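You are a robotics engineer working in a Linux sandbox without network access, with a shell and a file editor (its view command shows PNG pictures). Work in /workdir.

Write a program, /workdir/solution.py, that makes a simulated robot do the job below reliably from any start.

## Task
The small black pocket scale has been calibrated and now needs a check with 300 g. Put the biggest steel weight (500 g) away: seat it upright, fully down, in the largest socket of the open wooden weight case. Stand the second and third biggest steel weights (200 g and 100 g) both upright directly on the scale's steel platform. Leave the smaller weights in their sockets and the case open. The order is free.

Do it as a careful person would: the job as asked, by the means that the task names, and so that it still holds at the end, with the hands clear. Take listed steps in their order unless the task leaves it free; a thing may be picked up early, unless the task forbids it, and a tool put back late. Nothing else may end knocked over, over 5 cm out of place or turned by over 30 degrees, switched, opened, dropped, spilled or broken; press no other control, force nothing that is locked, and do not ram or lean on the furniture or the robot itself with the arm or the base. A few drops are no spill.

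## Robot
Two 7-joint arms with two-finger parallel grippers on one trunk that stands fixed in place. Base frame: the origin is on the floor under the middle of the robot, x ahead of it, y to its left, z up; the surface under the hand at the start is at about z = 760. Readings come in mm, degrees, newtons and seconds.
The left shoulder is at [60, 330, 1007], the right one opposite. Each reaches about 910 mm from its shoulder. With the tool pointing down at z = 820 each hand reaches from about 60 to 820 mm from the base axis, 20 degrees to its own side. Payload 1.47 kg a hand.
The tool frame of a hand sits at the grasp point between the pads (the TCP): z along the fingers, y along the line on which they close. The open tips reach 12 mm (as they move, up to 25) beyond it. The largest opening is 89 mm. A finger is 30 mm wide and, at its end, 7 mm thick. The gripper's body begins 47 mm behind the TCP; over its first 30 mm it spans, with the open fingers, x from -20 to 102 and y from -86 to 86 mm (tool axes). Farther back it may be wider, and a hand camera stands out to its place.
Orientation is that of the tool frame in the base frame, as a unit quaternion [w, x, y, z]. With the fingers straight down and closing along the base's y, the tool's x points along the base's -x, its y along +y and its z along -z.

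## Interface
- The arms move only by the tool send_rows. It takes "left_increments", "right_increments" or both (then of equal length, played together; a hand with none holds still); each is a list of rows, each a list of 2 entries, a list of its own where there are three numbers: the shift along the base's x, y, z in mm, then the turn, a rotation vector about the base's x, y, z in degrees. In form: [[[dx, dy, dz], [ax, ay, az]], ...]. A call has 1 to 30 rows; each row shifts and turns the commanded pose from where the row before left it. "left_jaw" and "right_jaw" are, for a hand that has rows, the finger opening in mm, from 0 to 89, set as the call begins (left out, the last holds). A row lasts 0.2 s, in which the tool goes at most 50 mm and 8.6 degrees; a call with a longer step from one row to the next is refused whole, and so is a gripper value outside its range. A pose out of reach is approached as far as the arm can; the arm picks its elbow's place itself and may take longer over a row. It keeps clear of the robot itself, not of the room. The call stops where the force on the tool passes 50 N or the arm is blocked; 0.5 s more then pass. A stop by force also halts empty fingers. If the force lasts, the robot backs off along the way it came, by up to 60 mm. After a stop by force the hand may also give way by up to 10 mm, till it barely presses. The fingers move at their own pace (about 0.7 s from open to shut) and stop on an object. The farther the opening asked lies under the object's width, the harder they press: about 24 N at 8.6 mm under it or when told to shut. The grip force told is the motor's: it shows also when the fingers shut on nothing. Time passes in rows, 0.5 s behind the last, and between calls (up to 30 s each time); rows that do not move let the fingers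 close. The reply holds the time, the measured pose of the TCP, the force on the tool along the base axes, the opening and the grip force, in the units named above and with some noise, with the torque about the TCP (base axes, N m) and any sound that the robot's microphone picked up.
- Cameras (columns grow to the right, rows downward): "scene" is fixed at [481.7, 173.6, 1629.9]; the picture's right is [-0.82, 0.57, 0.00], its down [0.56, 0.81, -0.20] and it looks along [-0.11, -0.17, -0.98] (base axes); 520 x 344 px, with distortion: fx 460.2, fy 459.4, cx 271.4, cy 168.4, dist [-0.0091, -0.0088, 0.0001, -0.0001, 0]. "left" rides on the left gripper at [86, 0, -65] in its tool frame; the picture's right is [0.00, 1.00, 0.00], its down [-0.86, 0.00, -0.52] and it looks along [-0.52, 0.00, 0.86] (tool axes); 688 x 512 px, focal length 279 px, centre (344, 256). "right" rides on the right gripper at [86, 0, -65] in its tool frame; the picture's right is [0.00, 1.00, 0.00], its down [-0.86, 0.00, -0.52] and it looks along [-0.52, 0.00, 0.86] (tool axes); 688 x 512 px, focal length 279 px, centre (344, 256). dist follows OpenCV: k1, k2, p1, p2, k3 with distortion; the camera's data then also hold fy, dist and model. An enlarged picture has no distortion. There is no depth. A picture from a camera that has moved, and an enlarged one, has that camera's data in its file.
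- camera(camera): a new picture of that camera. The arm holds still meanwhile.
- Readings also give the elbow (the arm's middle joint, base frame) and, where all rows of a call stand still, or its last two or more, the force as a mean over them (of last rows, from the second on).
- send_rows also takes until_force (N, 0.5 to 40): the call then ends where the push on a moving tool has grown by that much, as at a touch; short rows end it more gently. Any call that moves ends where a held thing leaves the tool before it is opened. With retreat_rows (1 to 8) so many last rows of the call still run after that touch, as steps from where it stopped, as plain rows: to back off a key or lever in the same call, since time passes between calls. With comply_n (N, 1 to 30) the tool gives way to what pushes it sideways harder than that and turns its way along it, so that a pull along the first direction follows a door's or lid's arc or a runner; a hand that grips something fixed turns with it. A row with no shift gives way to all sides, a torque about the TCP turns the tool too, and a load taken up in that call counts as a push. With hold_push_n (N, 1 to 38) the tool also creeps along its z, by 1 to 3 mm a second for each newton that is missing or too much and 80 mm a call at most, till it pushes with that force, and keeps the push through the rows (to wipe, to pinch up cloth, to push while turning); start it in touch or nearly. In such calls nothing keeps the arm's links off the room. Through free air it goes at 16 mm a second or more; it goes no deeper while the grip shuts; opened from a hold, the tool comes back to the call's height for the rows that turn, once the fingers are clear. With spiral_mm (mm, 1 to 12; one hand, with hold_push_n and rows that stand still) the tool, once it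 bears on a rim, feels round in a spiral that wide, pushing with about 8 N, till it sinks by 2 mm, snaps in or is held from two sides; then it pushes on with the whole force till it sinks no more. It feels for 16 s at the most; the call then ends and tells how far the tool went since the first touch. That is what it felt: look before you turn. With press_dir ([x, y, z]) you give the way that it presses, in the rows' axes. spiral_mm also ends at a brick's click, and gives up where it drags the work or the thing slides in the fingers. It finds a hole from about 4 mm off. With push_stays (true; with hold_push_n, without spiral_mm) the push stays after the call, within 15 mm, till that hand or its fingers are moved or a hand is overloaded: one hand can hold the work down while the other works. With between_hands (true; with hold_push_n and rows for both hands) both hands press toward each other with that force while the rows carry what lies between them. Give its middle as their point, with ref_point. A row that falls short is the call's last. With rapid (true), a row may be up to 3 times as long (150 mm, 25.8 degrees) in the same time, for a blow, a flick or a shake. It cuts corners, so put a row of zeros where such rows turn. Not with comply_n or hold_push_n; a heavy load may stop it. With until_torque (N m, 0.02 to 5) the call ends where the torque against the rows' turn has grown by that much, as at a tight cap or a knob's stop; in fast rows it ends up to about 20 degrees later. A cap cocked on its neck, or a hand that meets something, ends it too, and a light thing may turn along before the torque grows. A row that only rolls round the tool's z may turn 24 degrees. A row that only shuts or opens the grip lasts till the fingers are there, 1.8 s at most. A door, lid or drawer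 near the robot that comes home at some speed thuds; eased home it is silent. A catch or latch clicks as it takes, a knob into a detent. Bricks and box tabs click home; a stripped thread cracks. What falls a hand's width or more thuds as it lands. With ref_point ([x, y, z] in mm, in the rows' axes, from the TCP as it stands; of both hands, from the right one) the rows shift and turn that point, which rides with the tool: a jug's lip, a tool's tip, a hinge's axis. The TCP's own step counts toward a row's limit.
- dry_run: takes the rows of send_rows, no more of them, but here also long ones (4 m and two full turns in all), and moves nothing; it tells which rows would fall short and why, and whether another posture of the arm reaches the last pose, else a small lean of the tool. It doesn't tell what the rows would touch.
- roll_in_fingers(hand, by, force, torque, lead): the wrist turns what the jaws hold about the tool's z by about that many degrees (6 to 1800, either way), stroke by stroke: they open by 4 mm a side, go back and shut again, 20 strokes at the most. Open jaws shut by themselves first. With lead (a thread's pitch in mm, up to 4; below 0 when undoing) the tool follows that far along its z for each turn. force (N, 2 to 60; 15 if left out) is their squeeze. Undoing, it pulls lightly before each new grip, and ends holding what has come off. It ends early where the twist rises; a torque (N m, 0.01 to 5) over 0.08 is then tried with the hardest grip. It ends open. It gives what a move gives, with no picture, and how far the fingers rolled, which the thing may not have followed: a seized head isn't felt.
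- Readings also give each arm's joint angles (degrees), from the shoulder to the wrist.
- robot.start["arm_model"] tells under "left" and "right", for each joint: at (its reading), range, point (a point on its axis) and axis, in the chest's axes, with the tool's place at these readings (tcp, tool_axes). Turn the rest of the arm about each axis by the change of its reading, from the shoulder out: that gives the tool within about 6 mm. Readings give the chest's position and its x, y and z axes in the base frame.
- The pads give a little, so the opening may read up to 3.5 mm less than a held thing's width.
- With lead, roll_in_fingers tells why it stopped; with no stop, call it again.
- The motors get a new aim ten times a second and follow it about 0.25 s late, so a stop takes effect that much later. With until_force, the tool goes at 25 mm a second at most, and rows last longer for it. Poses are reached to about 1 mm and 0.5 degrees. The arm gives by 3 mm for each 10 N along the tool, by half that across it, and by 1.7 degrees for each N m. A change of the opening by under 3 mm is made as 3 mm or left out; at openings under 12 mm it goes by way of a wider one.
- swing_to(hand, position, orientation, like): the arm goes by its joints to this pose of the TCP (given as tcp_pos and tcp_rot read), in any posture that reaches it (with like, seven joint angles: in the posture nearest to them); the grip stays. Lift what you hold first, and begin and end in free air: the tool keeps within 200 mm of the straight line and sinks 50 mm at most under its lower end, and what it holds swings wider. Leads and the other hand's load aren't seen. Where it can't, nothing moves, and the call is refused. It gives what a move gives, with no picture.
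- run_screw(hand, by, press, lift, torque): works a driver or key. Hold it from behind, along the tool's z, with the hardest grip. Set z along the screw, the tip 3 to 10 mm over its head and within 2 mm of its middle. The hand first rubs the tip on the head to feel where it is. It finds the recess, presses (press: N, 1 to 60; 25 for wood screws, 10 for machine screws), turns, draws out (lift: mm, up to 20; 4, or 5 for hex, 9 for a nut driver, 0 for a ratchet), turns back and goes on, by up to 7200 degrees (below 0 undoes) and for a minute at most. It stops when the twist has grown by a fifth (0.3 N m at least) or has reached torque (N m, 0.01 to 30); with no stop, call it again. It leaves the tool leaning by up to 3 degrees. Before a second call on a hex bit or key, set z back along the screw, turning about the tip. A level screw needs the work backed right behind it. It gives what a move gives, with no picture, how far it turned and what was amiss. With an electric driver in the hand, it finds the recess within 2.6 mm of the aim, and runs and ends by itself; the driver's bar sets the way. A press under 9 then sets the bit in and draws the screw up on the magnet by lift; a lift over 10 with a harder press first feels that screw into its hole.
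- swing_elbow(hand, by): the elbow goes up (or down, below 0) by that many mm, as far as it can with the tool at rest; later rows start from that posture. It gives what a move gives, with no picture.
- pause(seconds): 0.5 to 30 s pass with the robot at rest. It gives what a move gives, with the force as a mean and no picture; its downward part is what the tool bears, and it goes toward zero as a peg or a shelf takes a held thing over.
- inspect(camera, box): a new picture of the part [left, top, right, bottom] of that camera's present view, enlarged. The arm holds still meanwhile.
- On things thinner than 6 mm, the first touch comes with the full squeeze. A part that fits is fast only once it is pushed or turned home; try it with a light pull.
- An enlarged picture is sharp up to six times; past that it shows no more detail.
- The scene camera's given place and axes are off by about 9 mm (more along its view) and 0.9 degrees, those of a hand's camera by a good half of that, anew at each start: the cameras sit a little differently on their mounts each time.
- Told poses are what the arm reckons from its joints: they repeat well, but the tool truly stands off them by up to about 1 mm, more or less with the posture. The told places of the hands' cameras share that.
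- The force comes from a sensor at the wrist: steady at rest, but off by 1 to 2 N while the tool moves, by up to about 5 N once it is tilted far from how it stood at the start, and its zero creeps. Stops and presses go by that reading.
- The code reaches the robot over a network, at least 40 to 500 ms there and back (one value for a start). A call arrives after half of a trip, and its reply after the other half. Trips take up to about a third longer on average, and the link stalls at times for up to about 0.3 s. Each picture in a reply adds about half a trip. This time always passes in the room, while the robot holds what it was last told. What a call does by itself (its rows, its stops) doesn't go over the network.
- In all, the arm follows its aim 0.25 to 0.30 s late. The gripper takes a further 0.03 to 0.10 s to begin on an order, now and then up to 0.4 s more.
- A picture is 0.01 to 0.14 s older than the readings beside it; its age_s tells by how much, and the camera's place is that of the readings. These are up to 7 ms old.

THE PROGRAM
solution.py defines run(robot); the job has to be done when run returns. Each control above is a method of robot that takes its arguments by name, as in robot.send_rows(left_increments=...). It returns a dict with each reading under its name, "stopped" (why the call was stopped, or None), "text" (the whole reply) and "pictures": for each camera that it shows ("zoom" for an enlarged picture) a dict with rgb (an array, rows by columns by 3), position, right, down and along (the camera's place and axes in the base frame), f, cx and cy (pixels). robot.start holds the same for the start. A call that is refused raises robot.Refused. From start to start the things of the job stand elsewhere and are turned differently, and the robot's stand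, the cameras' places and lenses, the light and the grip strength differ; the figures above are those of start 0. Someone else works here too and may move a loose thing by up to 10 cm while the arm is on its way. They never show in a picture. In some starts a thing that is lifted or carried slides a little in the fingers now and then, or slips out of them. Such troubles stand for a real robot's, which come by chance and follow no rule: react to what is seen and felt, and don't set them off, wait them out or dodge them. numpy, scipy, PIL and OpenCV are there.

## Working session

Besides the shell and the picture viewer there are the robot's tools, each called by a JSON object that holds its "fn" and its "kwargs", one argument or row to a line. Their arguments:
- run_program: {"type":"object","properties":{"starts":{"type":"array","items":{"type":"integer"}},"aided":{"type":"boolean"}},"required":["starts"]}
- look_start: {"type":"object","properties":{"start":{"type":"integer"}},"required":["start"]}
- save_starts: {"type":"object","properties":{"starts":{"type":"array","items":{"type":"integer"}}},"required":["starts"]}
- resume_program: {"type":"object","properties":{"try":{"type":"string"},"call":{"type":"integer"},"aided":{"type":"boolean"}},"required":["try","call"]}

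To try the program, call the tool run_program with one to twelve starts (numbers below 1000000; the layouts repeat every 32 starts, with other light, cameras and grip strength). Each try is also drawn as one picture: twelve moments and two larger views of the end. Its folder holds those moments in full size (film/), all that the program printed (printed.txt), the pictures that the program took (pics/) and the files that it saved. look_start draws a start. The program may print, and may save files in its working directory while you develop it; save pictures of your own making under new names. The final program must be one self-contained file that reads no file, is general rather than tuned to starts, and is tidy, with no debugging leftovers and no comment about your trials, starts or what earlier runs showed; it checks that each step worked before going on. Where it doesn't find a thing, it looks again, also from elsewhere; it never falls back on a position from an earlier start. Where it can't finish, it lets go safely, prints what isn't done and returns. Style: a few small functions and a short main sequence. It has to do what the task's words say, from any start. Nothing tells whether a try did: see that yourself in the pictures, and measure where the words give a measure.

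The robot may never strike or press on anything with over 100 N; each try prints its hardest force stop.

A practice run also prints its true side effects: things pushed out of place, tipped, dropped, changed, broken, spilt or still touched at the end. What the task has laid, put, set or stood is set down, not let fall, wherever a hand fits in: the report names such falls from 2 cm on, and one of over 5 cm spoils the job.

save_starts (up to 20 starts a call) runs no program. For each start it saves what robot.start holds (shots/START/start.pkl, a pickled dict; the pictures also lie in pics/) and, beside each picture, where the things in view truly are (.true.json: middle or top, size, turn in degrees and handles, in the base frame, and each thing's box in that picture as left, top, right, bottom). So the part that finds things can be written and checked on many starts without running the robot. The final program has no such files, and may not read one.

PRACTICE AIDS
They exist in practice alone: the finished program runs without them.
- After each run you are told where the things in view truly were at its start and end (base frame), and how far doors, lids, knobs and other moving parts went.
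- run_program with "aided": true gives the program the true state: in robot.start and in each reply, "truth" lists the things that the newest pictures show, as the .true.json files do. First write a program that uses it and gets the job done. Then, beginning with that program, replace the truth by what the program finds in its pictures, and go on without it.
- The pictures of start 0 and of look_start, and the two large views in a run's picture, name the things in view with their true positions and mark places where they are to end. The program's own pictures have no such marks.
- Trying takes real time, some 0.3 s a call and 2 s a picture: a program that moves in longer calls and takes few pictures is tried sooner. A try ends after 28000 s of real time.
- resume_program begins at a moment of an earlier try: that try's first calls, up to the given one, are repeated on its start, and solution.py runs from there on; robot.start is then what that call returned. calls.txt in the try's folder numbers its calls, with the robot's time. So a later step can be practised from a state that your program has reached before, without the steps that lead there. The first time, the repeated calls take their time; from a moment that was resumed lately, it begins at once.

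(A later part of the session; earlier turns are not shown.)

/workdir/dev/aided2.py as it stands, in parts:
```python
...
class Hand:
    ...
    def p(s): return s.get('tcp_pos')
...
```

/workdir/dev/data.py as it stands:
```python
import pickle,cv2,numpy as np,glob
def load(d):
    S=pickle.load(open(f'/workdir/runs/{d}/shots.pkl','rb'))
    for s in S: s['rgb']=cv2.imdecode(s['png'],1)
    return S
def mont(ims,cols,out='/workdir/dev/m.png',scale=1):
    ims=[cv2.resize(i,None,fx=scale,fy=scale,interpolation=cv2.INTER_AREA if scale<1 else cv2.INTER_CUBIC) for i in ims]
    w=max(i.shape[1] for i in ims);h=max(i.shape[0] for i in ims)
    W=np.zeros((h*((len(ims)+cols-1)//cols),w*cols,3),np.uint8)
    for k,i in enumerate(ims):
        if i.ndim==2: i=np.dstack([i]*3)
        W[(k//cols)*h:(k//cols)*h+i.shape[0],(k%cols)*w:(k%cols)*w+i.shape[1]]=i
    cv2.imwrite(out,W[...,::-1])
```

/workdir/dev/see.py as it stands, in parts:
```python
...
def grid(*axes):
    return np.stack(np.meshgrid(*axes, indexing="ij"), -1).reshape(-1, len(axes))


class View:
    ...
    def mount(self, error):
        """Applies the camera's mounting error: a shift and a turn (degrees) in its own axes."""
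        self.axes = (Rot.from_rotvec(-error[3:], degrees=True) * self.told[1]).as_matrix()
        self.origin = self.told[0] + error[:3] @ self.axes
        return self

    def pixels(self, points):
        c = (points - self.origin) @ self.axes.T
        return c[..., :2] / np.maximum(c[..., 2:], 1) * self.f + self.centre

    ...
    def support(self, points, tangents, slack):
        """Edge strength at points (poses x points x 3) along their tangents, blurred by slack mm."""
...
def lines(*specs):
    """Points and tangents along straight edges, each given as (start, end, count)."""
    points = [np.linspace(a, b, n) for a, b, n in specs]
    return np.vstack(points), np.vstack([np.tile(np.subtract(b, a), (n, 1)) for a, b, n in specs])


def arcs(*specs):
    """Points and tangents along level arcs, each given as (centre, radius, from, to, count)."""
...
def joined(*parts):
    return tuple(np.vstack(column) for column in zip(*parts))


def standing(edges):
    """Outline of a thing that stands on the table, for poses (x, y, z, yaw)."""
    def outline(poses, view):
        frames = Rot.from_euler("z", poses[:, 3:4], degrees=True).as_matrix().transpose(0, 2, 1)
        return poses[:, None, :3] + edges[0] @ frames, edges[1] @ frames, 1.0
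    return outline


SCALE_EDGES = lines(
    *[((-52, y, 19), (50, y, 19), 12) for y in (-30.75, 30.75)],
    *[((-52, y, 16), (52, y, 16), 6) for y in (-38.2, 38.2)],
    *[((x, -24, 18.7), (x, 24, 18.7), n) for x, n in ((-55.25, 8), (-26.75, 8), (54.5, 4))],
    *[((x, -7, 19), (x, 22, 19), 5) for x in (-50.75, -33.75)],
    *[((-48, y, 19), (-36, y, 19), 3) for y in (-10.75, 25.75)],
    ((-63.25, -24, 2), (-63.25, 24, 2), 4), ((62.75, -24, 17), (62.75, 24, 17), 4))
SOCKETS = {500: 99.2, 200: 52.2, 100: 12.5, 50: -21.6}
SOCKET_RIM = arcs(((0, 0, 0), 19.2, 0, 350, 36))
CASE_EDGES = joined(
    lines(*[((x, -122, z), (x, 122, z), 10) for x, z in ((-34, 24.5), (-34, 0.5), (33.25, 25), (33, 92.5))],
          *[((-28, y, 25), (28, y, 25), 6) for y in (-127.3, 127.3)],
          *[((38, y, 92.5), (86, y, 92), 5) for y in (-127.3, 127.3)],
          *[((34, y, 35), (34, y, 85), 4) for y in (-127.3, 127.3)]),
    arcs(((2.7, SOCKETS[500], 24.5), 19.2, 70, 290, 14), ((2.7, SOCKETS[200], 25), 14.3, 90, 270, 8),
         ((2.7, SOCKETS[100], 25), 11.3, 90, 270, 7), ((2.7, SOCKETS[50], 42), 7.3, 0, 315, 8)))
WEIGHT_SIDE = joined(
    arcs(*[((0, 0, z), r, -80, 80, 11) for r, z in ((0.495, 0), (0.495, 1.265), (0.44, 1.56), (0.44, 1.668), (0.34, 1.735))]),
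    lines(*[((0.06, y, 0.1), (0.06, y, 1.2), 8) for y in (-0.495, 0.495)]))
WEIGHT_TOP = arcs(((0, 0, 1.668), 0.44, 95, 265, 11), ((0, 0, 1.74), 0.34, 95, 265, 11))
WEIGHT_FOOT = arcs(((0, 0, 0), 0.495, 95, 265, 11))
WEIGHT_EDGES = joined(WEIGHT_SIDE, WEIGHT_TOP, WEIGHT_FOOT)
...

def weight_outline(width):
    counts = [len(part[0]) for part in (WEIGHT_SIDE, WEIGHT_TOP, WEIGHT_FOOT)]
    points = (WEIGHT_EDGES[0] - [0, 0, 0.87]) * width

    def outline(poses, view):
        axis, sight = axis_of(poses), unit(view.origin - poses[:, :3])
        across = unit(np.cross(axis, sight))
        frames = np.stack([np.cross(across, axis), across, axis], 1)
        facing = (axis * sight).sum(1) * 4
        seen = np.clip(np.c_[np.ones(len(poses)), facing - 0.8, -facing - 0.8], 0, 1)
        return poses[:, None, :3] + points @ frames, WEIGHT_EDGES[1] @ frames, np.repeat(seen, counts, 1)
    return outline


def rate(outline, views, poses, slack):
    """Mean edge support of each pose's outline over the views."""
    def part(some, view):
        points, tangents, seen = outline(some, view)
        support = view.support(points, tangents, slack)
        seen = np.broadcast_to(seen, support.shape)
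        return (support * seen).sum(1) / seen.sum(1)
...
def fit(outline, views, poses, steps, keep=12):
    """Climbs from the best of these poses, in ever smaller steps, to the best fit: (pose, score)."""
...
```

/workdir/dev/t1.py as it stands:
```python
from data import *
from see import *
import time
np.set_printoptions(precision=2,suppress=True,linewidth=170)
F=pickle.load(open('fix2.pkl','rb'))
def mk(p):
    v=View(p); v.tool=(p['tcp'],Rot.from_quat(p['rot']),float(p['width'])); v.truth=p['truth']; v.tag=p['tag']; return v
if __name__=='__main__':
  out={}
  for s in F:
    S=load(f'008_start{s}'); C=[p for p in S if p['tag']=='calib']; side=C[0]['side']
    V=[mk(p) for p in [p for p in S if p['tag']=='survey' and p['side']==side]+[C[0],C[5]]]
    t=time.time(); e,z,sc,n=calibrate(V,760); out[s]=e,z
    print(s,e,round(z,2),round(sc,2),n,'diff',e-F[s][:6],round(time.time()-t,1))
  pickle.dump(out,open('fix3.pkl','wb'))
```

```bash
cd /workdir/dev; cat > t5.py <<'E'
from t1 import *
N={38:'calibration weight',28:'two hundred gram weight',22:'hundred gram weight'}
for s in (1,2,3,5,7,16,29):
    S=load(f'008_start{s}'); P={p['tag']:p for p in S}
    for D in N:
        print(s,D,*[ (P[t+str(D)]['truth'][N[D]]['c']-P[t+str(D)]['tcp']).round(1).tolist()+[P[t+str(D)]['truth'][N[D]]['tilt'],float(P[t+str(D)]['width'])] for t in ('grip','lift','carry','lower')])
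E
python t5.py; grep -v moved ../runs/008_start15/log.txt | tail -5 | cut -c1-260;  grep -v moved ../runs/008_start30/log.txt | tail -4 | cut -c1-260; grep -v moved ../runs/008_start2/log.txt | sed -n 14,26p | cut -c1-260
```

```text
1 38 [3.7, -0.2, -27.1, 0, 38.0] [4.0, 0.2, -26.2, 0, 38.0] [3.7, -0.3, -26.6, 0, 38.0] [3.9, 0.0, -26.7, 0, 38.0]
1 28 [4.0, -0.3, -41.9, 0, 24.8] [4.1, -0.5, -41.8, 0, 24.8] [3.7, 0.3, -44.9, 0, 24.8] [3.5, 0.3, -45.3, 0, 24.8]
1 22 [3.9, -0.7, -35.4, 0, 19.6] [3.4, -0.7, -35.4, 0, 19.6] [4.4, 0.1, -38.8, 1, 19.6] [4.9, 0.0, -39.2, 1, 19.6]
2 38 [3.9, -0.1, -27.4, 0, 38.0] [3.9, -0.3, -26.9, 0, 38.0] [4.3, -0.8, -26.8, 0, 38.0] [4.3, -0.4, -27.4, 0, 38.0]
2 28 [3.6, 0.1, -42.3, 0, 24.8] [3.4, -0.2, -41.8, 1, 24.8] [3.7, -1.1, -41.8, 1, 24.8] [3.7, -0.8, -42.3, 1, 24.8]
2 22 [3.7, 0.2, -34.5, 1, 21.6] [4.1, -0.8, -34.6, 1, 21.6] [3.6, -0.1, -34.4, 2, 21.6] [4.0, -0.8, -34.3, 1, 21.6]
3 38 [3.8, -0.3, -27.5, 0, 38.0] [4.0, -0.4, -26.9, 1, 38.0] [3.6, 0.0, -27.1, 0, 38.0] [3.5, -0.5, -27.0, 0, 38.0]
3 28 [3.7, 0.1, -42.7, 0, 24.8] [4.0, 0.4, -42.3, 0, 24.8] [3.5, 0.0, -42.5, 0, 24.8] [4.0, -0.1, -41.7, 0, 24.8]
3 22 [4.3, -0.3, -35.3, 2, 20.4] [4.9, -0.2, -36.2, 1, 19.5] [5.0, -0.2, -35.4, 0, 19.5] [5.5, -0.5, -35.6, 0, 19.5]
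5 38 [3.2, -0.8, -27.8, 0, 38.2] [2.7, -0.3, -27.6, 0, 38.2] [2.7, -0.7, -27.7, 1, 38.2] [3.3, -0.3, -27.5, 0, 38.2]
5 28 [2.0, -0.3, -42.6, 0, 24.8] [2.1, -1.2, -42.4, 1, 24.8] [2.7, -0.6, -42.5, 1, 24.8] [2.6, -0.5, -42.7, 1, 24.8]
5 22 [4.1, -0.9, -35.7, 0, 19.4] [4.1, -0.7, -36.2, 1, 19.4] [5.1, -0.8, -38.0, 0, 19.4] [5.1, -0.2, -37.4, 1, 19.4]
7 38 [3.7, 0.0, -29.0, 0, 38.1] [3.6, 0.6, -29.2, 0, 38.1] [3.6, 0.5, -29.0, 0, 38.1] [3.9, -0.4, -28.9, 0, 38.1]
7 28 [2.8, 0.3, -42.4, 0, 24.9] [3.1, -0.3, -41.6, 0, 24.9] [2.7, 0.2, -41.9, 1, 24.9] [2.5, -0.6, -41.6, 0, 24.9]
7 22 [3.9, -0.5, -35.1, 0, 19.6] [4.0, 0.4, -35.3, 0, 19.6] [3.6, 0.5, -35.0, 0, 19.6] [3.6, 0.4, -35.7, 0, 19.6]
16 38 [5.6, -1.0, -28.2, 0, 37.9] [5.5, -1.0, -27.6, 0, 37.9] [6.0, 0.2, -27.6, 1, 37.9] [5.6, -0.4, -28.0, 0, 37.9]
16 28 [5.3, 0.1, -41.6, 0, 24.8] [4.7, -0.4, -41.7, 0, 24.8] [5.0, -0.6, -41.0, 0, 24.8] [4.8, -0.6, -41.7, 0, 24.8]
16 22 [4.7, -0.6, -35.9, 3, 20.8] [4.7, -0.3, -35.3, 3, 20.8] [4.8, -0.8, -35.0, 2, 20.8] [5.2, -0.2, -35.2, 2, 20.8]
29 38 [3.5, 0.9, -28.3, 0, 38.1] [3.7, 1.4, -28.3, 0, 38.1] [3.3, 0.9, -27.6, 0, 38.1] [4.3, 1.1, -28.7, 0, 38.1]
29 28 [3.7, 0.0, -43.5, 2, 24.8] [3.3, 0.0, -44.3, 2, 24.8] [3.7, -0.6, -43.9, 2, 24.8] [3.6, -0.1, -43.6, 2, 24.8]
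29 22 [3.1, 0.8, -36.4, 1, 19.6] [3.1, 0.5, -36.4, 1, 19.6] [3.5, 0.7, -35.8, 1, 19.6] [3.5, 0.2, -36.2, 1, 19.6]
  36.3 lift     None [412.1 150.1 887. ] F [-0.3  0.2 -4.1] T [-0.03 -0.01 -0.01] w 38.0 20.8 j7 -127.0 []
  37.7 still    None [412.1 150.2 886.5] F [-0.4  0.1 -4.1] T [-0.01 -0.02 -0.01] w 38.0 20.6 j7 -127.1 []
  40.1 carry    stopped in row 7 (left hand): the held thing left the tool; the commanded pose is now the  [402.5 -21.9 885.9] F [-0.6 -0.3  0.7] T [ 0.05 -0.06  0.02] w 0.0 16.4 j7 -119.0 []
  41.5 still    None [402.5 -21.9 885.8] F [-0.2 -0.3  0.8] T [ 0.04 -0.01  0.01] w 0.0 17.0 j7 -119.0 []
LOST
  28.4 grip     None [529.8 139.1 841.9] F [0.1 0.2 0.6] T [0.01 0.06 0.03] w 38.1 28.1 j7 -153.8 []
  29.8 lift     stopped in row 4 (left hand): the held thing left the tool; the commanded pose is now the  [530.1 139.4 886.1] F [-0.2  0.5 -0.1] T [-0.07  0.02 -0.01] w 6.8 2.9 j7 -151.5 []
  31.0 still    None [530.1 139.4 886.1] F [0.  0.4 0. ] T [-0.06  0.05  0.  ] w 0.0 22.9 j7 -151.5 []
LOST
  23.1 near     None [680.8  57.2 878.9] F [-0.2  0.2  0.2] T [-0.03 -0.03  0.  ] w 54.0 0.0 j7 -132.4 []
  26.4 down     None [679.9  59.5 841.6] F [0.2 0.2 0.6] T [-0.01  0.04  0.  ] w 54.0 0.0 j7 -130.8 []
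  28.0 grip     None [680.1  59.1 841.4] F [0.4 0.  0.6] T [-0.08  0.02  0.  ] w 38.0 22.9 j7 -130.8 []
  29.4 lift     None [678.9  59.7 885.3] F [ 0.1  0.  -4.8] T [0.   0.03 0.  ] w 38.0 22.8 j7 -131.9 []
  30.6 still    None [679.1  59.3 884.9] F [ 0.   0.  -4.8] T [0.   0.02 0.  ] w 38.0 22.9 j7 -131.8 []
  32.9 carry    None [ 669.3 -112.8  885.8] F [-0.1 -0.3 -4.6] T [0.04 0.01 0.01] w 38.0 22.6 j7 -141.9 []
  34.0 still    None [ 669.7 -113.2  885.8] F [-0.1  0.3 -4.4] T [-0.04  0.02 -0.01] w 38.0 22.8 j7 -142.1 []
  35.5 lower    None [ 668.8 -112.8  854.5] F [ 0.   0.  -4.5] T [0.   0.02 0.01] w 38.0 23.1 j7 -140.2 []
  36.7 still    None [ 668.7 -112.6  854.4] F [-0.1  0.2 -4.7] T [-0.02  0.01  0.  ] w 38.0 22.8 j7 -140.1 []
  40.8 set      None [ 669.3 -112.2  826.3] F [0.5 0.6 2.3] T [-0.13 -0.01  0.  ] w 38.0 22.7 j7 -138.8 []
SHORT [ 668.7 -112.6  822.4]
  41.9 still    None [ 669.2 -112.2  826.3] F [1.4 0.8 2.9] T [-0.13 -0.04  0.01] w 38.0 22.7 j7 -138.7 []
  44.2 open     None [ 669.  -112.2  826.4] F [-0.2  0.5  0.4] T [-0.03 -0.03  0.  ] w 42.4 0.0 j7 -138.8 []
```

```bash
cd /workdir/dev; cat > t6.py <<'E'
from t1 import *
F3=pickle.load(open('fix3.pkl','rb'))
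scale,case=standing(SCALE_EDGES),standing(CASE_EDGES)
for s in F3:
    S=load(f'008_start{s}'); e,z=F3[s]; V={p['tag']:mk(p).mount(e) for p in S if p['side']!='scene'}
    T=V['over38'].truth
    ts=T['pocket scale platform']['c']-[14,0,21]; tc=T['five hundred gram socket']['c']-[2.7,99.2,6]
    line=f'{s} '
    for name,o,t,tags in (('scale',scale,ts,['over38','lift38','over28','lower28']),('case',case,tc,['over38','lift38','carry38','lower38','over28','near28'])):
        line+=name+': '
        for k in tags:
            if k not in V: continue
            G=grid(t[0]+np.arange(-150,151,6.)+1.3,t[1]+np.arange(-150,151,6.)-2.1,[759.5],np.arange(-180,180,8.)+1)
            far=(np.hypot(*(G[:,:2]-t[:2]).T)>30)|(abs(G[:,3])>25)
            p,sc=fit(o,[V[k]],G,(5,5,0,5),keep=30); q,sq=fit(o,[V[k]],G[far],(5,5,0,5),keep=30)
            line+=f'{sc:.2f}/{sq:.2f}'+('!' if np.abs(p-np.r_[t,0]).max()>4 else '')+' '
    print(line)
E
python t6.py
```

```text
1 scale: 1.31/0.89 1.19/0.86 1.05/0.73 1.17/0.77 case: 0.44/0.34 0.28/0.27 0.53/0.32 0.44/0.33 0.51/0.34 0.37/0.28 
2 scale: 1.46/0.95 1.36/0.89 1.17/0.76 1.39/0.84 case: 0.52/0.37 0.42/0.28 0.75/0.38 0.54/0.33 0.65/0.41 0.50/0.33 
3 scale: 1.39/0.89 1.30/0.88 0.87/0.71 1.22/0.82 case: 0.45/0.32 0.29/0.29! 0.67/0.39 0.46/0.31 0.64/0.46 0.48/0.32 
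5 scale: 1.45/0.94 1.30/0.89 1.14/0.79 1.38/0.93 case: 0.55/0.37 0.39/0.28 0.73/0.41 0.54/0.33 0.70/0.43 0.54/0.33 
7 scale: 1.48/0.91 1.28/0.89 0.99/0.75 1.24/0.82 case: 0.50/0.35 0.36/0.29 0.64/0.32 0.48/0.34 0.66/0.42 0.48/0.34 
15 scale: 1.35/0.82 1.27/0.86 case: 0.47/0.35 0.30/0.24 0.72/0.37 
16 scale: 1.47/0.93 1.29/0.88 0.90/0.77 1.20/0.89 case: 0.51/0.27 0.31/0.31! 0.77/0.39 0.52/0.39 0.74/0.51 0.50/0.38 
29 scale: 1.40/0.88 1.25/0.83 1.08/0.79 1.30/0.85 case: 0.49/0.35 0.32/0.29 0.73/0.35 0.49/0.32 0.72/0.47 0.54/0.32 
30 scale: 1.45/0.92 1.35/0.88 case: 0.55/0.32 0.34/0.34! 
```

```bash
cd /workdir/dev; cat > t7.py <<'E'
from t1 import *
F3=pickle.load(open('fix3.pkl','rb'))
scale,case=standing(SCALE_EDGES),standing(CASE_EDGES)
ims=[]; acc=[]
for s in F3:
    S=load(f'008_start{s}'); e,z=F3[s]; side=[p for p in S if p['tag']=='calib'][0]['side']
    V={p['tag']:mk(p).mount(e) for p in S if p['side']==side}
    T=V['over38'].truth
    tc=T['five hundred gram socket']['c']-[2.7,99.2,6]
    for k in ('survey','calib','carry38','over28'):
        if k not in V: continue
        v=V[k]; p,sc=fit(case,[v],np.r_[tc,0],(3,3,1,1))
        pts,tan,_=case(p[None],v); sup=v.support(pts,tan,0)[0]; acc.append((k,sup))
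        if s in (3,16) :
            px=v.pixels(pts[0]); lo=np.maximum(px.min(0)-15,0).astype(int); hi=np.minimum(px.max(0)+15,[688,512]).astype(int)
            z=760/(hi[0]-lo[0]); im=cv2.resize(v.rgb[lo[1]:hi[1],lo[0]:hi[0]],None,fx=z,fy=z,interpolation=cv2.INTER_CUBIC)
            for q,u in zip(px,sup): cv2.circle(im,tuple(int(a) for a in (q-lo+0.5)*z-0.5),2,(0,255,0) if u>0.5 else (255,0,0),-1)
            ims.append(im[:380])
mont(ims,2)
n=[10]*4+[6,6,5,5,4,4,14,8,7,8]; names='fronttop frontfoot back lidtop end- end+ lidend- lidend+ lidup- lidup+ s500 s200 s100 k50'.split()
for k in ('survey','calib','carry38','over28'):
    m=np.mean([a for t,a in acc if t==k],0); print(k,{nm:round(float(x.mean()),2) for nm,x in zip(names,np.split(m,np.cumsum(n)[:-1]))})
E
python t7.py
```

```text
survey {'fronttop': 1.22, 'frontfoot': 1.23, 'back': 0.84, 'lidtop': 0.85, 'end-': 0.61, 'end+': 0.6, 'lidend-': 0.48, 'lidend+': 0.68, 'lidup-': 0.86, 'lidup+': 1.07, 's500': 1.34, 's200': 0.46, 's100': 0.39, 'k50': 0.26}
calib {'fronttop': 1.31, 'frontfoot': 1.32, 'back': 0.83, 'lidtop': 1.03, 'end-': 0.9, 'end+': 0.5, 'lidend-': 0.16, 'lidend+': 0.54, 'lidup-': 0.13, 'lidup+': 1.19, 's500': 1.42, 's200': 0.61, 's100': 0.51, 'k50': 0.18}
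carry38 {'fronttop': 0.71, 'frontfoot': 0.87, 'back': 1.0, 'lidtop': 0.89, 'end-': 0.22, 'end+': 0.66, 'lidend-': 0.06, 'lidend+': 0.27, 'lidup-': 0.02, 'lidup+': 0.98, 's500': 1.49, 's200': 0.51, 's100': 0.52, 'k50': 0.43}
over28 {'fronttop': 1.03, 'frontfoot': 1.07, 'back': 0.87, 'lidtop': 1.39, 'end-': 0.78, 'end+': 0.48, 'lidend-': 0.2, 'lidend+': 0.13, 'lidup-': 0.1, 'lidup+': 1.04, 's500': 0.41, 's200': 0.5, 's100': 0.46, 'k50': 0.34}
```

View /workdir/dev/m.png

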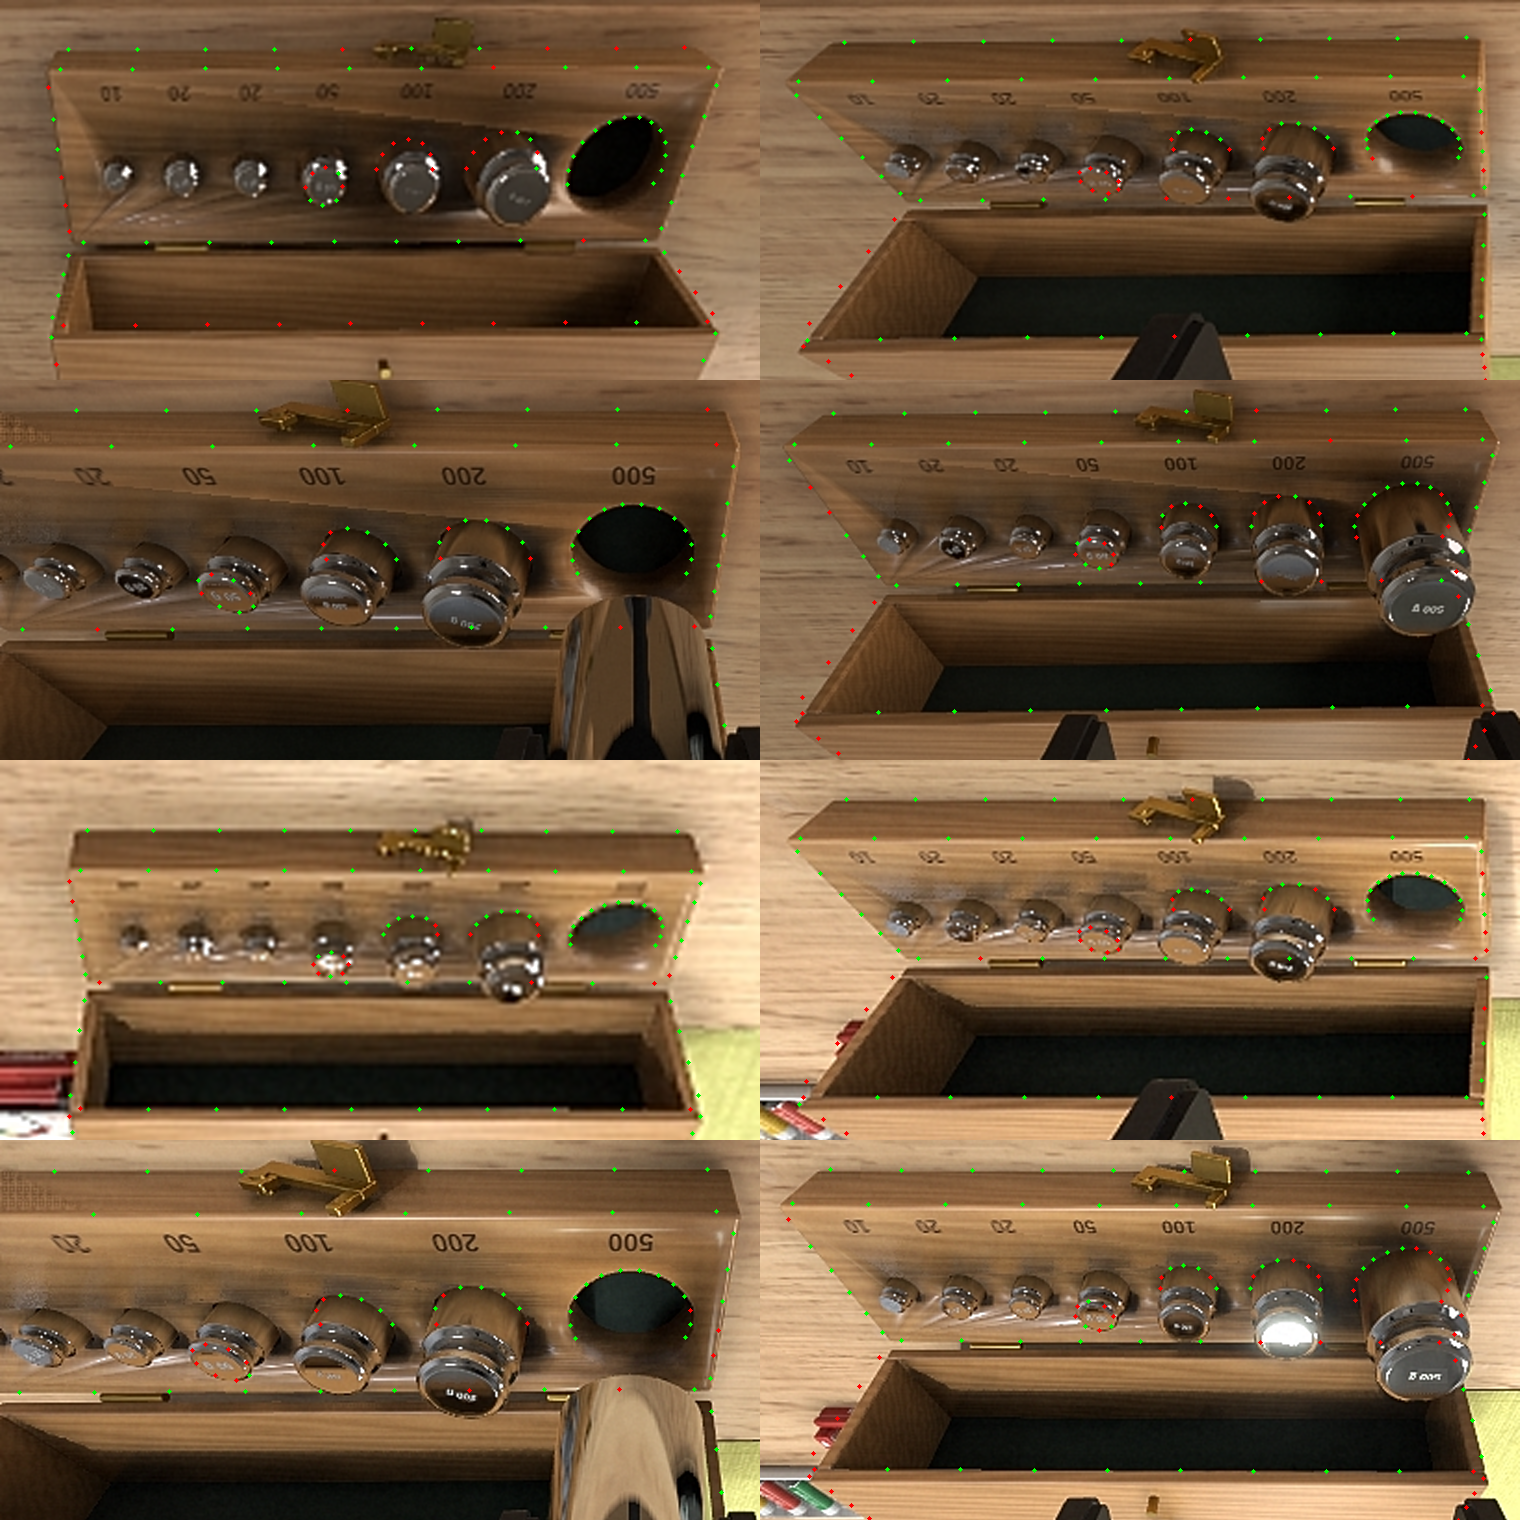

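```bash
cd /workdir/dev; cat > t8.py <<'E'
from t1 import *
F3=pickle.load(open('fix3.pkl','rb'))
scale,case=standing(SCALE_EDGES),standing(CASE_EDGES)
base=standing(joined(lines(*[((x, -122, z), (x, 122, z), 10) for x, z in ((-34, 24.5), (-34, 0.5), (33.25, 25))],*[((-28, y, 25), (28, y, 25), 6) for y in (-127.3, 127.3)]),arcs(((2.7, SOCKETS[500], 24.5), 19.2, 70, 290, 14), ((2.7, SOCKETS[200], 25), 14.3, 90, 270, 8),((2.7, SOCKETS[100], 25), 11.3, 90, 270, 7))))
VP=[]
for s in F3:
    S=load(f'008_start{s}'); e,z=F3[s]; side=[p for p in S if p['tag']=='calib'][0]['side']
    V={p['tag']:mk(p).mount(e) for p in S if p['side']==side}
    T=V['over38'].truth
    tc=T['five hundred gram socket']['c']-[2.7,99.2,6]; ts=T['pocket scale platform']['c']-[14,0,21]
    q,sq=fit(scale,[V['over38'],V['near38']],np.r_[ts,0],(2,2,2,1))
    for k in ('survey','calib','carry38','over28','over38','over22','up38'):
        if k not in V: continue
        v=V[k]; p,sc=fit(base,[v],np.r_[tc[:2],q[2],0],(2,2,0,1)); VP.append((v,p))
def sup(edges): 
    o=standing(edges); return np.mean([rate(o,[v],p[None],0)[0] for v,p in VP])
def scan(name,f,A,B):
    M=np.array([[sup(f(a,b)) for b in B] for a in A]); i,j=np.unravel_index(M.argmax(),M.shape); print(name,A[i],B[j],round(M.max(),2))
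r=lambda a,b,s=0.5: np.arange(a,b+.01,s)
scan('lidtop',lambda x,z: lines(((x,-122,z),(x,122,z),20)),r(29,38),r(88,97))
scan('lidback',lambda x,z: lines(((x,-122,z),(x,122,z),20)),r(80,95),r(88,97))
scan('lidlow',lambda x,z: lines(((x,-122,z),(x,122,z),20)),r(33,38),r(25,34))
for sg in (-1,1):
    scan(f'lidend{sg}',lambda y,z: lines(((38,sg*y,z),(86,sg*y,z),12)),r(120,131),r(88,97))
    scan(f'lidup{sg}',lambda y,x: lines(((x,sg*y,35),(x,sg*y,85),12)),r(118,131),r(30,38))
    scan(f'end{sg}',lambda y,z: lines(((-28,sg*y,z),(28,sg*y,z),12)),r(123,131),r(22,28))
for v0,r0 in ((-21.6,9.3),(-51,7),(-78,7),(-104,6),(12.5,11.3),(52.2,14.3)):
    scan(f'rim{v0}',lambda v,rr: arcs(((2.7,v,25),rr,100,260,9)),r(v0-2,v0+2,.4),r(r0-1.5,r0+1.5,.3))
E
python t8.py
```

```text
lidtop 37.0 89.5 1.17
lidback 89.5 93.0 0.59
lidlow 35.5 32.5 0.99
lidend-1 126.5 94.0 0.3
lidup-1 126.5 36.0 0.74
end-1 126.5 25.5 0.48
lidend1 128.5 92.5 0.49
lidup1 128.0 38.0 1.1
end1 127.5 23.5 0.64
rim-21.6 -21.60000000000001 9.600000000000005 0.57
rim-51 -51.400000000000006 7.299999999999999 0.61
rim-78 -78.39999999999998 7.299999999999999 0.61
rim-104 -103.99999999999997 5.699999999999999 0.58
rim12.5 12.500000000000002 11.900000000000006 0.56
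rim52.2 52.199999999999996 14.600000000000005 0.74
```

```bash
cd /workdir/dev; python - <<'E'
s=open('see.py').read()
a=s.index('SOCKETS = {'); b=s.index('WEIGHT_SIDE')
s=s[:a]+'''SOCKETS = {500: 99.2, 200: 52.2, 100: 12.5, 50: -21.6}
SOCKET_RIM = arcs(((0, 0, 0), 19.2, 70, 290, 23))
CASE_EDGES = joined(
    lines(*[((x, -122, z), (x, 122, z), 10) for x, z in ((-34, 24.5), (-34, 0.5), (33.25, 25), (36.5, 90))],
          *[((-28, y, 25), (28, y, 25), 6) for y in (-126.7, 127.7)],
          *[((37, y, 35), (37, y, 85), 5) for y in (-126.7, 127.7)]),
    arcs(*[((2.7, y, 25), r, 90, 270, round(r * 0.7)) for y, r in
           ((99.2, 19.2), (52.2, 14.6), (12.5, 11.7), (-21.6, 9.6), (-51.4, 7.3), (-78.4, 7.3), (-104, 5.7))]))
'''+s[b:]
s=s.replace('''def weight_outline(width):
    counts = [len(part[0]) for part in (WEIGHT_SIDE, WEIGHT_TOP, WEIGHT_FOOT)]
    points = (WEIGHT_EDGES[0] - [0, 0, 0.87]) * width
''','''def weight_outline(width, sunk=0):
    counts = [len(part[0]) for part in (WEIGHT_SIDE, WEIGHT_TOP, WEIGHT_FOOT)]
    points = np.maximum(WEIGHT_EDGES[0] * width, [-99, -99, sunk]) - [0, 0, 0.87 * width]
''')
open('see.py','w').write(s)
E
python t6.py
cat > t9.py <<'E'
from t1 import *
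F3=pickle.load(open('fix3.pkl','rb'))
scale,case=standing(SCALE_EDGES),standing(CASE_EDGES)
N={38:'calibration weight',28:'two hundred gram weight',22:'hundred gram weight'}
res={}
for s in F3:
    S=load(f'008_start{s}'); e,z=F3[s]; V={p['tag']:mk(p).mount(e) for p in S if p['side']!='scene'}
    T=V['over38'].truth
    ts=T['pocket scale platform']['c']-[14,0,21]
    q,sq=fit(scale,[V['over38'],V['near38']],np.r_[ts,0],(2,2,2,1)); off=q[:3]-ts
    for D,tag,sunk in ((38,'up38',19),(28,'over28',19),(28,'near28',19),(28,'close28',19),(22,'over22',17),(22,'near22',17),(22,'close22',17)):
      if tag not in V: continue
      for sk in (0,sunk):
        o=weight_outline(D,sk); v=V[tag]; t=v.truth[N[D]]; c=t['c']+off; c[2]=t['foot_top_z'][0]+0.87*D+off[2]
        G=grid(c[0]+np.arange(-12,13,2.)+0.7,c[1]+np.arange(-12,13,2.)-0.6,[c[2]],[0],[0])
        p,sc=fit(o,[v],G,(1.5,1.5,0,0,0)); res.setdefault((tag,sk),[]).append(np.r_[(p[:3]-c)[:2],sc])
    for tag in ('carry38','lower38'):
      if tag not in V: continue
      v=V[tag]; c=v.truth['five hundred gram socket']['c']+off; c[2]=760+off[2]+25
      p,sc=fit(standing(SOCKET_RIM),[v],np.r_[c+[2,-2,0],0],(1.5,1.5,0,0)); res.setdefault((tag,'rim'),[]).append(np.r_[(p[:3]-c)[:2],sc])
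      p,sc=fit(case,[v],np.r_[c-[2.7,99.2,25],0],(1.5,1.5,0,0.5)); p=p[:3]+Rot.from_euler('z',p[3],degrees=True).apply([2.7,99.2,25]); res.setdefault((tag,'case'),[]).append(np.r_[(p[:3]-c)[:2],sc])
for k,r in res.items(): print(k,'mean',np.mean(r,0),'sd',np.std(r,0),'min',round(np.min(r,0)[2],2))
E
python t9.py
```

```text
1 scale: 1.31/0.89 1.19/0.86 1.05/0.73 1.17/0.77 case: 0.46/0.33 0.27/0.27! 0.62/0.32 0.54/0.30 0.62/0.38 0.53/0.29 
2 scale: 1.46/0.95 1.36/0.89 1.17/0.76 1.39/0.84 case: 0.54/0.38 0.32/0.31 0.83/0.38 0.70/0.30 0.77/0.41 0.75/0.38 
3 scale: 1.39/0.89 1.30/0.88 0.87/0.71 1.22/0.82 case: 0.44/0.30 0.27/0.27! 0.81/0.38 0.65/0.31 0.78/0.43 0.72/0.34 
5 scale: 1.45/0.94 1.30/0.89 1.14/0.79 1.38/0.93 case: 0.58/0.40 0.28/0.28! 0.86/0.40 0.72/0.32 0.85/0.43 0.81/0.35 
7 scale: 1.48/0.91 1.28/0.89 0.99/0.75 1.24/0.82 case: 0.54/0.35 0.31/0.28 0.82/0.40 0.68/0.30 0.75/0.37 0.68/0.37 
15 scale: 1.35/0.82 1.27/0.86 case: 0.45/0.29 0.26/0.26 0.77/0.41 
16 scale: 1.47/0.93 1.29/0.88 0.90/0.77 1.20/0.89 case: 0.49/0.30 0.33/0.33! 0.91/0.38 0.65/0.32 0.86/0.48 0.73/0.40 
29 scale: 1.40/0.88 1.25/0.83 1.08/0.79 1.30/0.85 case: 0.51/0.31 0.31/0.31! 0.80/0.38 0.62/0.30 0.82/0.43 0.75/0.38 
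30 scale: 1.45/0.92 1.35/0.88 case: 0.53/0.35 0.30/0.29 
('up38', 0) mean [-0.18  0.01  0.65] sd [0.46 0.26 0.05] min 0.59
('up38', 19) mean [-0.15 -0.01  0.77] sd [0.5  0.25 0.06] min 0.67
('over28', 0) mean [-0.47 -0.27  0.57] sd [0.71 0.39 0.06] min 0.44
('over28', 19) mean [-0.7  -0.21  0.68] sd [0.76 0.38 0.07] min 0.53
('near28', 0) mean [-1.05 -0.29  0.68] sd [0.27 0.2  0.05] min 0.58
('near28', 19) mean [-1.1  -0.3   0.86] sd [0.28 0.18 0.05] min 0.8
('close28', 0) mean [-1.03 -0.24  0.64] sd [0.3  0.28 0.08] min 0.5
('close28', 19) mean [-1.1  -0.26  0.85] sd [0.24 0.26 0.09] min 0.68
('over22', 0) mean [-0.56 -0.13  0.58] sd [0.58 0.58 0.06] min 0.48
('over22', 17) mean [-0.74 -0.14  0.68] sd [0.54 0.58 0.07] min 0.6
('near22', 0) mean [ 0.27 -0.27  0.63] sd [0.77 0.55 0.09] min 0.5
('near22', 17) mean [-0.21 -0.29  0.76] sd [0.25 0.47 0.11] min 0.59
('close22', 0) mean [ 0.01 -0.17  0.71] sd [0.13 0.53 0.04] min 0.65
('close22', 17) mean [-0.12 -0.23  0.83] sd [0.16 0.5  0.06] min 0.74
('carry38', 'rim') mean [-0.75 -0.1   1.59] sd [0.33 0.18 0.1 ] min 1.41
('carry38', 'case') mean [-0.64 -0.14  0.82] sd [0.3  0.24 0.06] min 0.71
('lower38', 'rim') mean [-0.56 -0.19  1.14] sd [0.29 0.21 0.13] min 0.89
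('lower38', 'case') mean [-0.39 -0.36  0.67] sd [0.33 0.17 0.04] min 0.6
```

```bash
cd /workdir; cat > solution.py <<'E'
import numpy as np
from scipy.spatial.transform import Rotation as Rot
LOG=open('log.txt','w')
def log(*a): print(*a,file=LOG,flush=True)
np.set_printoptions(precision=2,suppress=True,linewidth=170)
def run(robot):
    r=robot.start; aim=np.array(r['left_tcp_pos'])
    def go(d,n,a=(0,0,0),tag='',**kw):
        nonlocal aim
        r=robot.send_rows(left_increments=[[list(np.array(d,float)/n),list(np.array(a,float)/n)]]*n,**kw); aim=aim+d
        log(tag,d,n,np.array(r['left_tcp_pos'])-aim,r['clock'],r['left_wrist_force'])
    go(np.array([500,150,950])-aim,8,(0,-15,0))
    for k in range(3): go([0,0,0],2)
    for d in ([0,0,-30],[0,0,-5],[0,0,-5],[0,0,-5],[0,.5,0],[0,.5,0],[0,.5,0],[0,-.5,0],[0,-.5,0],[0,-.5,0],[.5,0,0],[.5,0,0],[-.5,0,0],[-.5,0,0],[0,0,45],[0,0,-45],[0,0,45],[0,-100,0],[0,0,-40],[0,0,40],[0,100,0],[0,0,-40],[0,0,40]):
        go(d,max(1,int(np.abs(d).max()/10)))
    for d in ([0,0,-10],[0,0,-10],[0,0,-10],[0,0,30],[0,-20,0],[0,0,-10],[0,0,-10],[0,0,-10]): go(d,1,until_force=5,tag='uf')
    for k in range(3): go([0,0,0],5)
E
```

```text
(no output)
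```

{"fn": "run_program", "kwargs": {
  "starts": [0],
  "aided": true
}}

```text
start 0: the program ran to its end; ended at 47 s after 38 calls; force stops 0; side effects: none; picture: runs/010_start0/film.png
truly, at the start (base frame, mm): calibration weight middle [534.0, 196.0, 814.0], turned -90.0 degrees; five hundred gram socket top [523.0, 25.0, 766.0], turned -90.0 degrees; two hundred gram weight middle [523.0, -22.0, 790.0], turned -109.0 degrees; pocket scale platform top [534.0, 196.0, 781.0], turned -90.0 degrees; hundred gram weight middle [523.0, -62.0, 788.0], turned -98.0 degrees; tare key middle [471.0, 176.0, 780.0], slid to -0.0 (shut 0.0, open 1.0); mode key middle [478.0, 176.0, 780.0], slid to -0.0 (shut 0.0, open 1.0); power key middle [484.0, 176.0, 779.0], slid to -0.0 (shut 0.0, open 1.0); pocket scale middle [520.0, 196.0, 771.0], turned -90.0 degrees; case hook middle [481.0, -57.0, 775.0], turned to 70.0 degrees (shut 0.0, open 70.0); weight case lid middle [591.0, -74.0, 820.0], turned to 92.0 degrees (shut 0.0, open 92.0); fifty gram weight middle [523.0, -96.0, 787.0], turned -87.0 degrees; twenty gram weight middle [523.0, -125.0, 787.0], turned -76.0 degrees; weight case middle [520.0, -74.0, 773.0], turned -90.0 degrees; twenty gram weight middle [523.0, -152.0, 787.0], turned -65.0 degrees; weighing dish middle [655.0, 325.0, 771.0], turned -90.0 degrees
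truly, at the end (base frame, mm): calibration weight middle [534.0, 196.0, 814.0], turned -90.0 degrees; five hundred gram socket top [523.0, 25.0, 766.0], turned -90.0 degrees; two hundred gram weight middle [523.0, -22.0, 790.0], turned -109.0 degrees; pocket scale platform top [534.0, 196.0, 781.0], turned -90.0 degrees; hundred gram weight middle [523.0, -62.0, 788.0], turned -98.0 degrees; power key middle [484.0, 176.0, 779.0], slid to -0.0 (shut 0.0, open 1.0); mode key middle [478.0, 176.0, 780.0], slid to -0.0 (shut 0.0, open 1.0); tare key middle [471.0, 176.0, 780.0], slid to -0.0 (shut 0.0, open 1.0); pocket scale middle [520.0, 196.0, 771.0], turned -90.0 degrees; case hook middle [481.0, -57.0, 775.0], turned to 70.0 degrees (shut 0.0, open 70.0); weight case lid middle [591.0, -74.0, 820.0], turned to 92.0 degrees (shut 0.0, open 92.0); weight case middle [520.0, -74.0, 773.0], turned -90.0 degrees; fifty gram weight middle [523.0, -96.0, 787.0], turned -87.0 degrees; twenty gram weight middle [523.0, -125.0, 787.0], turned -76.0 degrees; weighing dish middle [655.0, 325.0, 771.0], turned -90.0 degrees; twenty gram weight middle [523.0, -152.0, 787.0], turned -65.0 degrees
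truly, parts that move: tare key slides from 0 (shut) to 1 (open) mm: -0 at the start, -0 to -0 on the way, -0 at the end; mode key slides from 0 (shut) to 1 (open) mm: -0 at the start, -0 to -0 on the way, -0 at the end; power key slides from 0 (shut) to 1 (open) mm: -0 at the start, -0 to -0 on the way, -0 at the end; case hook turns from 0 (shut) to 70 (open) degrees: 70 at the start, 70 to 70 on the way, 70 at the end; weight case lid turns from 0 (shut) to 92 (open) degrees: 92 at the start, 92 to 92 on the way, 92 at the end
```

```bash
cd /workdir; cat $(ls -d runs/* | tail -1)/log.txt
```

```text
 [104.1 -89.7 -90.2] 8 [-0.6  0.2 -0.4] 2.3 [-0.7, 0.3, -0.3]
 [0, 0, 0] 2 [-0.3  0.5 -0.1] 3.3 [-0.5, -0.1, -0.1]
 [0, 0, 0] 2 [-0.3  0.5  0. ] 4.3 [-0.5, 0.2, -0.3]
 [0, 0, 0] 2 [-0.3  0.5  0. ] 5.4 [-0.4, -0.1, 0.0]
 [0, 0, -30] 3 [-0.1 -0.4  0.4] 6.6 [-0.5, -0.1, -0.2]
 [0, 0, -5] 1 [-0.8  0.3 -0.1] 7.4 [-0.3, -0.1, -0.3]
 [0, 0, -5] 1 [-0.2  0.3  0.3] 8.2 [-0.1, 0.1, 0.1]
 [0, 0, -5] 1 [ 0.1 -0.1 -0.3] 9.1 [-0.5, 0.0, 0.0]
 [0, 0.5, 0] 1 [-0.4 -0.1  0.1] 9.9 [-0.6, 0.1, 0.1]
 [0, 0.5, 0] 1 [-0.1  0.5 -0.2] 10.7 [-0.2, 0.0, -0.4]
 [0, 0.5, 0] 1 [-0.1 -0.1 -0.1] 11.5 [-0.1, 0.0, -0.3]
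 [0, -0.5, 0] 1 [-0.1  0.4 -0.1] 12.3 [-0.3, 0.0, -0.2]
 [0, -0.5, 0] 1 [-0.8  0.1 -0.3] 13.1 [-0.4, 0.2, 0.0]
 [0, -0.5, 0] 1 [ 0.1 -0.1 -0.1] 13.9 [-0.6, 0.0, 0.0]
 [0.5, 0, 0] 1 [-0.4 -0.2  0. ] 14.7 [-0.6, 0.1, -0.3]
 [0.5, 0, 0] 1 [-0.9 -0.1  0. ] 15.5 [-0.5, 0.2, -0.1]
 [-0.5, 0, 0] 1 [-0.4 -0.1  0. ] 16.3 [-0.5, 0.2, 0.0]
 [-0.5, 0, 0] 1 [ 0.1 -0.1  0. ] 17.1 [-0.5, 0.0, -0.1]
 [0, 0, 45] 4 [-0.1  0.5  0. ] 18.6 [-0.2, 0.0, -0.3]
 [0, 0, -45] 4 [-0.1 -0.1 -0.2] 20.0 [-0.5, 0.2, -0.3]
 [0, 0, 45] 4 [-0.1  0.5 -0.1] 21.4 [-0.7, -0.1, -0.1]
 [0, -100, 0] 10 [0.2 0.4 0.4] 24.6 [-0.3, 0.0, -0.2]
 [0, 0, -40] 4 [-0.3  0.1 -0.5] 26.0 [-0.2, -0.3, 0.2]
 [0, 0, 40] 4 [-0.5  0.8 -0.6] 27.4 [-0.4, -0.2, -0.3]
 [0, 100, 0] 10 [-0.7 -0.3 -0.1] 30.1 [-0.6, 0.0, -0.1]
 [0, 0, -40] 4 [-0.1 -0.4 -0.4] 31.5 [-0.6, -0.2, -0.4]
 [0, 0, 40] 4 [-0.5  0.   0.5] 32.9 [-0.4, 0.1, -0.4]
uf [0, 0, -10] 1 [-0.1  0.2 -0.2] 33.9 [-0.4, -0.2, -0.3]
uf [0, 0, -10] 1 [-0.8  0.1 -0.1] 34.9 [-0.4, -0.4, -0.2]
uf [0, 0, -10] 1 [-0.4  0.   0. ] 35.9 [-0.4, -0.2, -0.2]
uf [0, 0, 30] 1 [-0.6  0.  -0.1] 37.7 [-0.3, 0.1, -0.3]
uf [0, -20, 0] 1 [-0.2  0.6 -0.2] 39.1 [-0.1, 0.1, -0.5]
uf [0, 0, -10] 1 [-0.3 -0.3 -0.2] 40.1 [-0.1, 0.0, -0.2]
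uf [0, 0, -10] 1 [-0.4  0.6  0. ] 41.1 [-0.1, -0.1, -0.2]
uf [0, 0, -10] 1 [-0.5  0.5 -0.2] 42.2 [-0.4, -0.1, -0.2]
 [0, 0, 0] 5 [-0.5  0.4 -0.1] 43.8 [-0.3, -0.2, -0.2]
 [0, 0, 0] 5 [-0.5  0.4 -0.1] 45.4 [-0.4, -0.3, -0.1]
 [0, 0, 0] 5 [-0.4  0.4 -0.1] 47.0 [-0.4, -0.2, -0.2]
```

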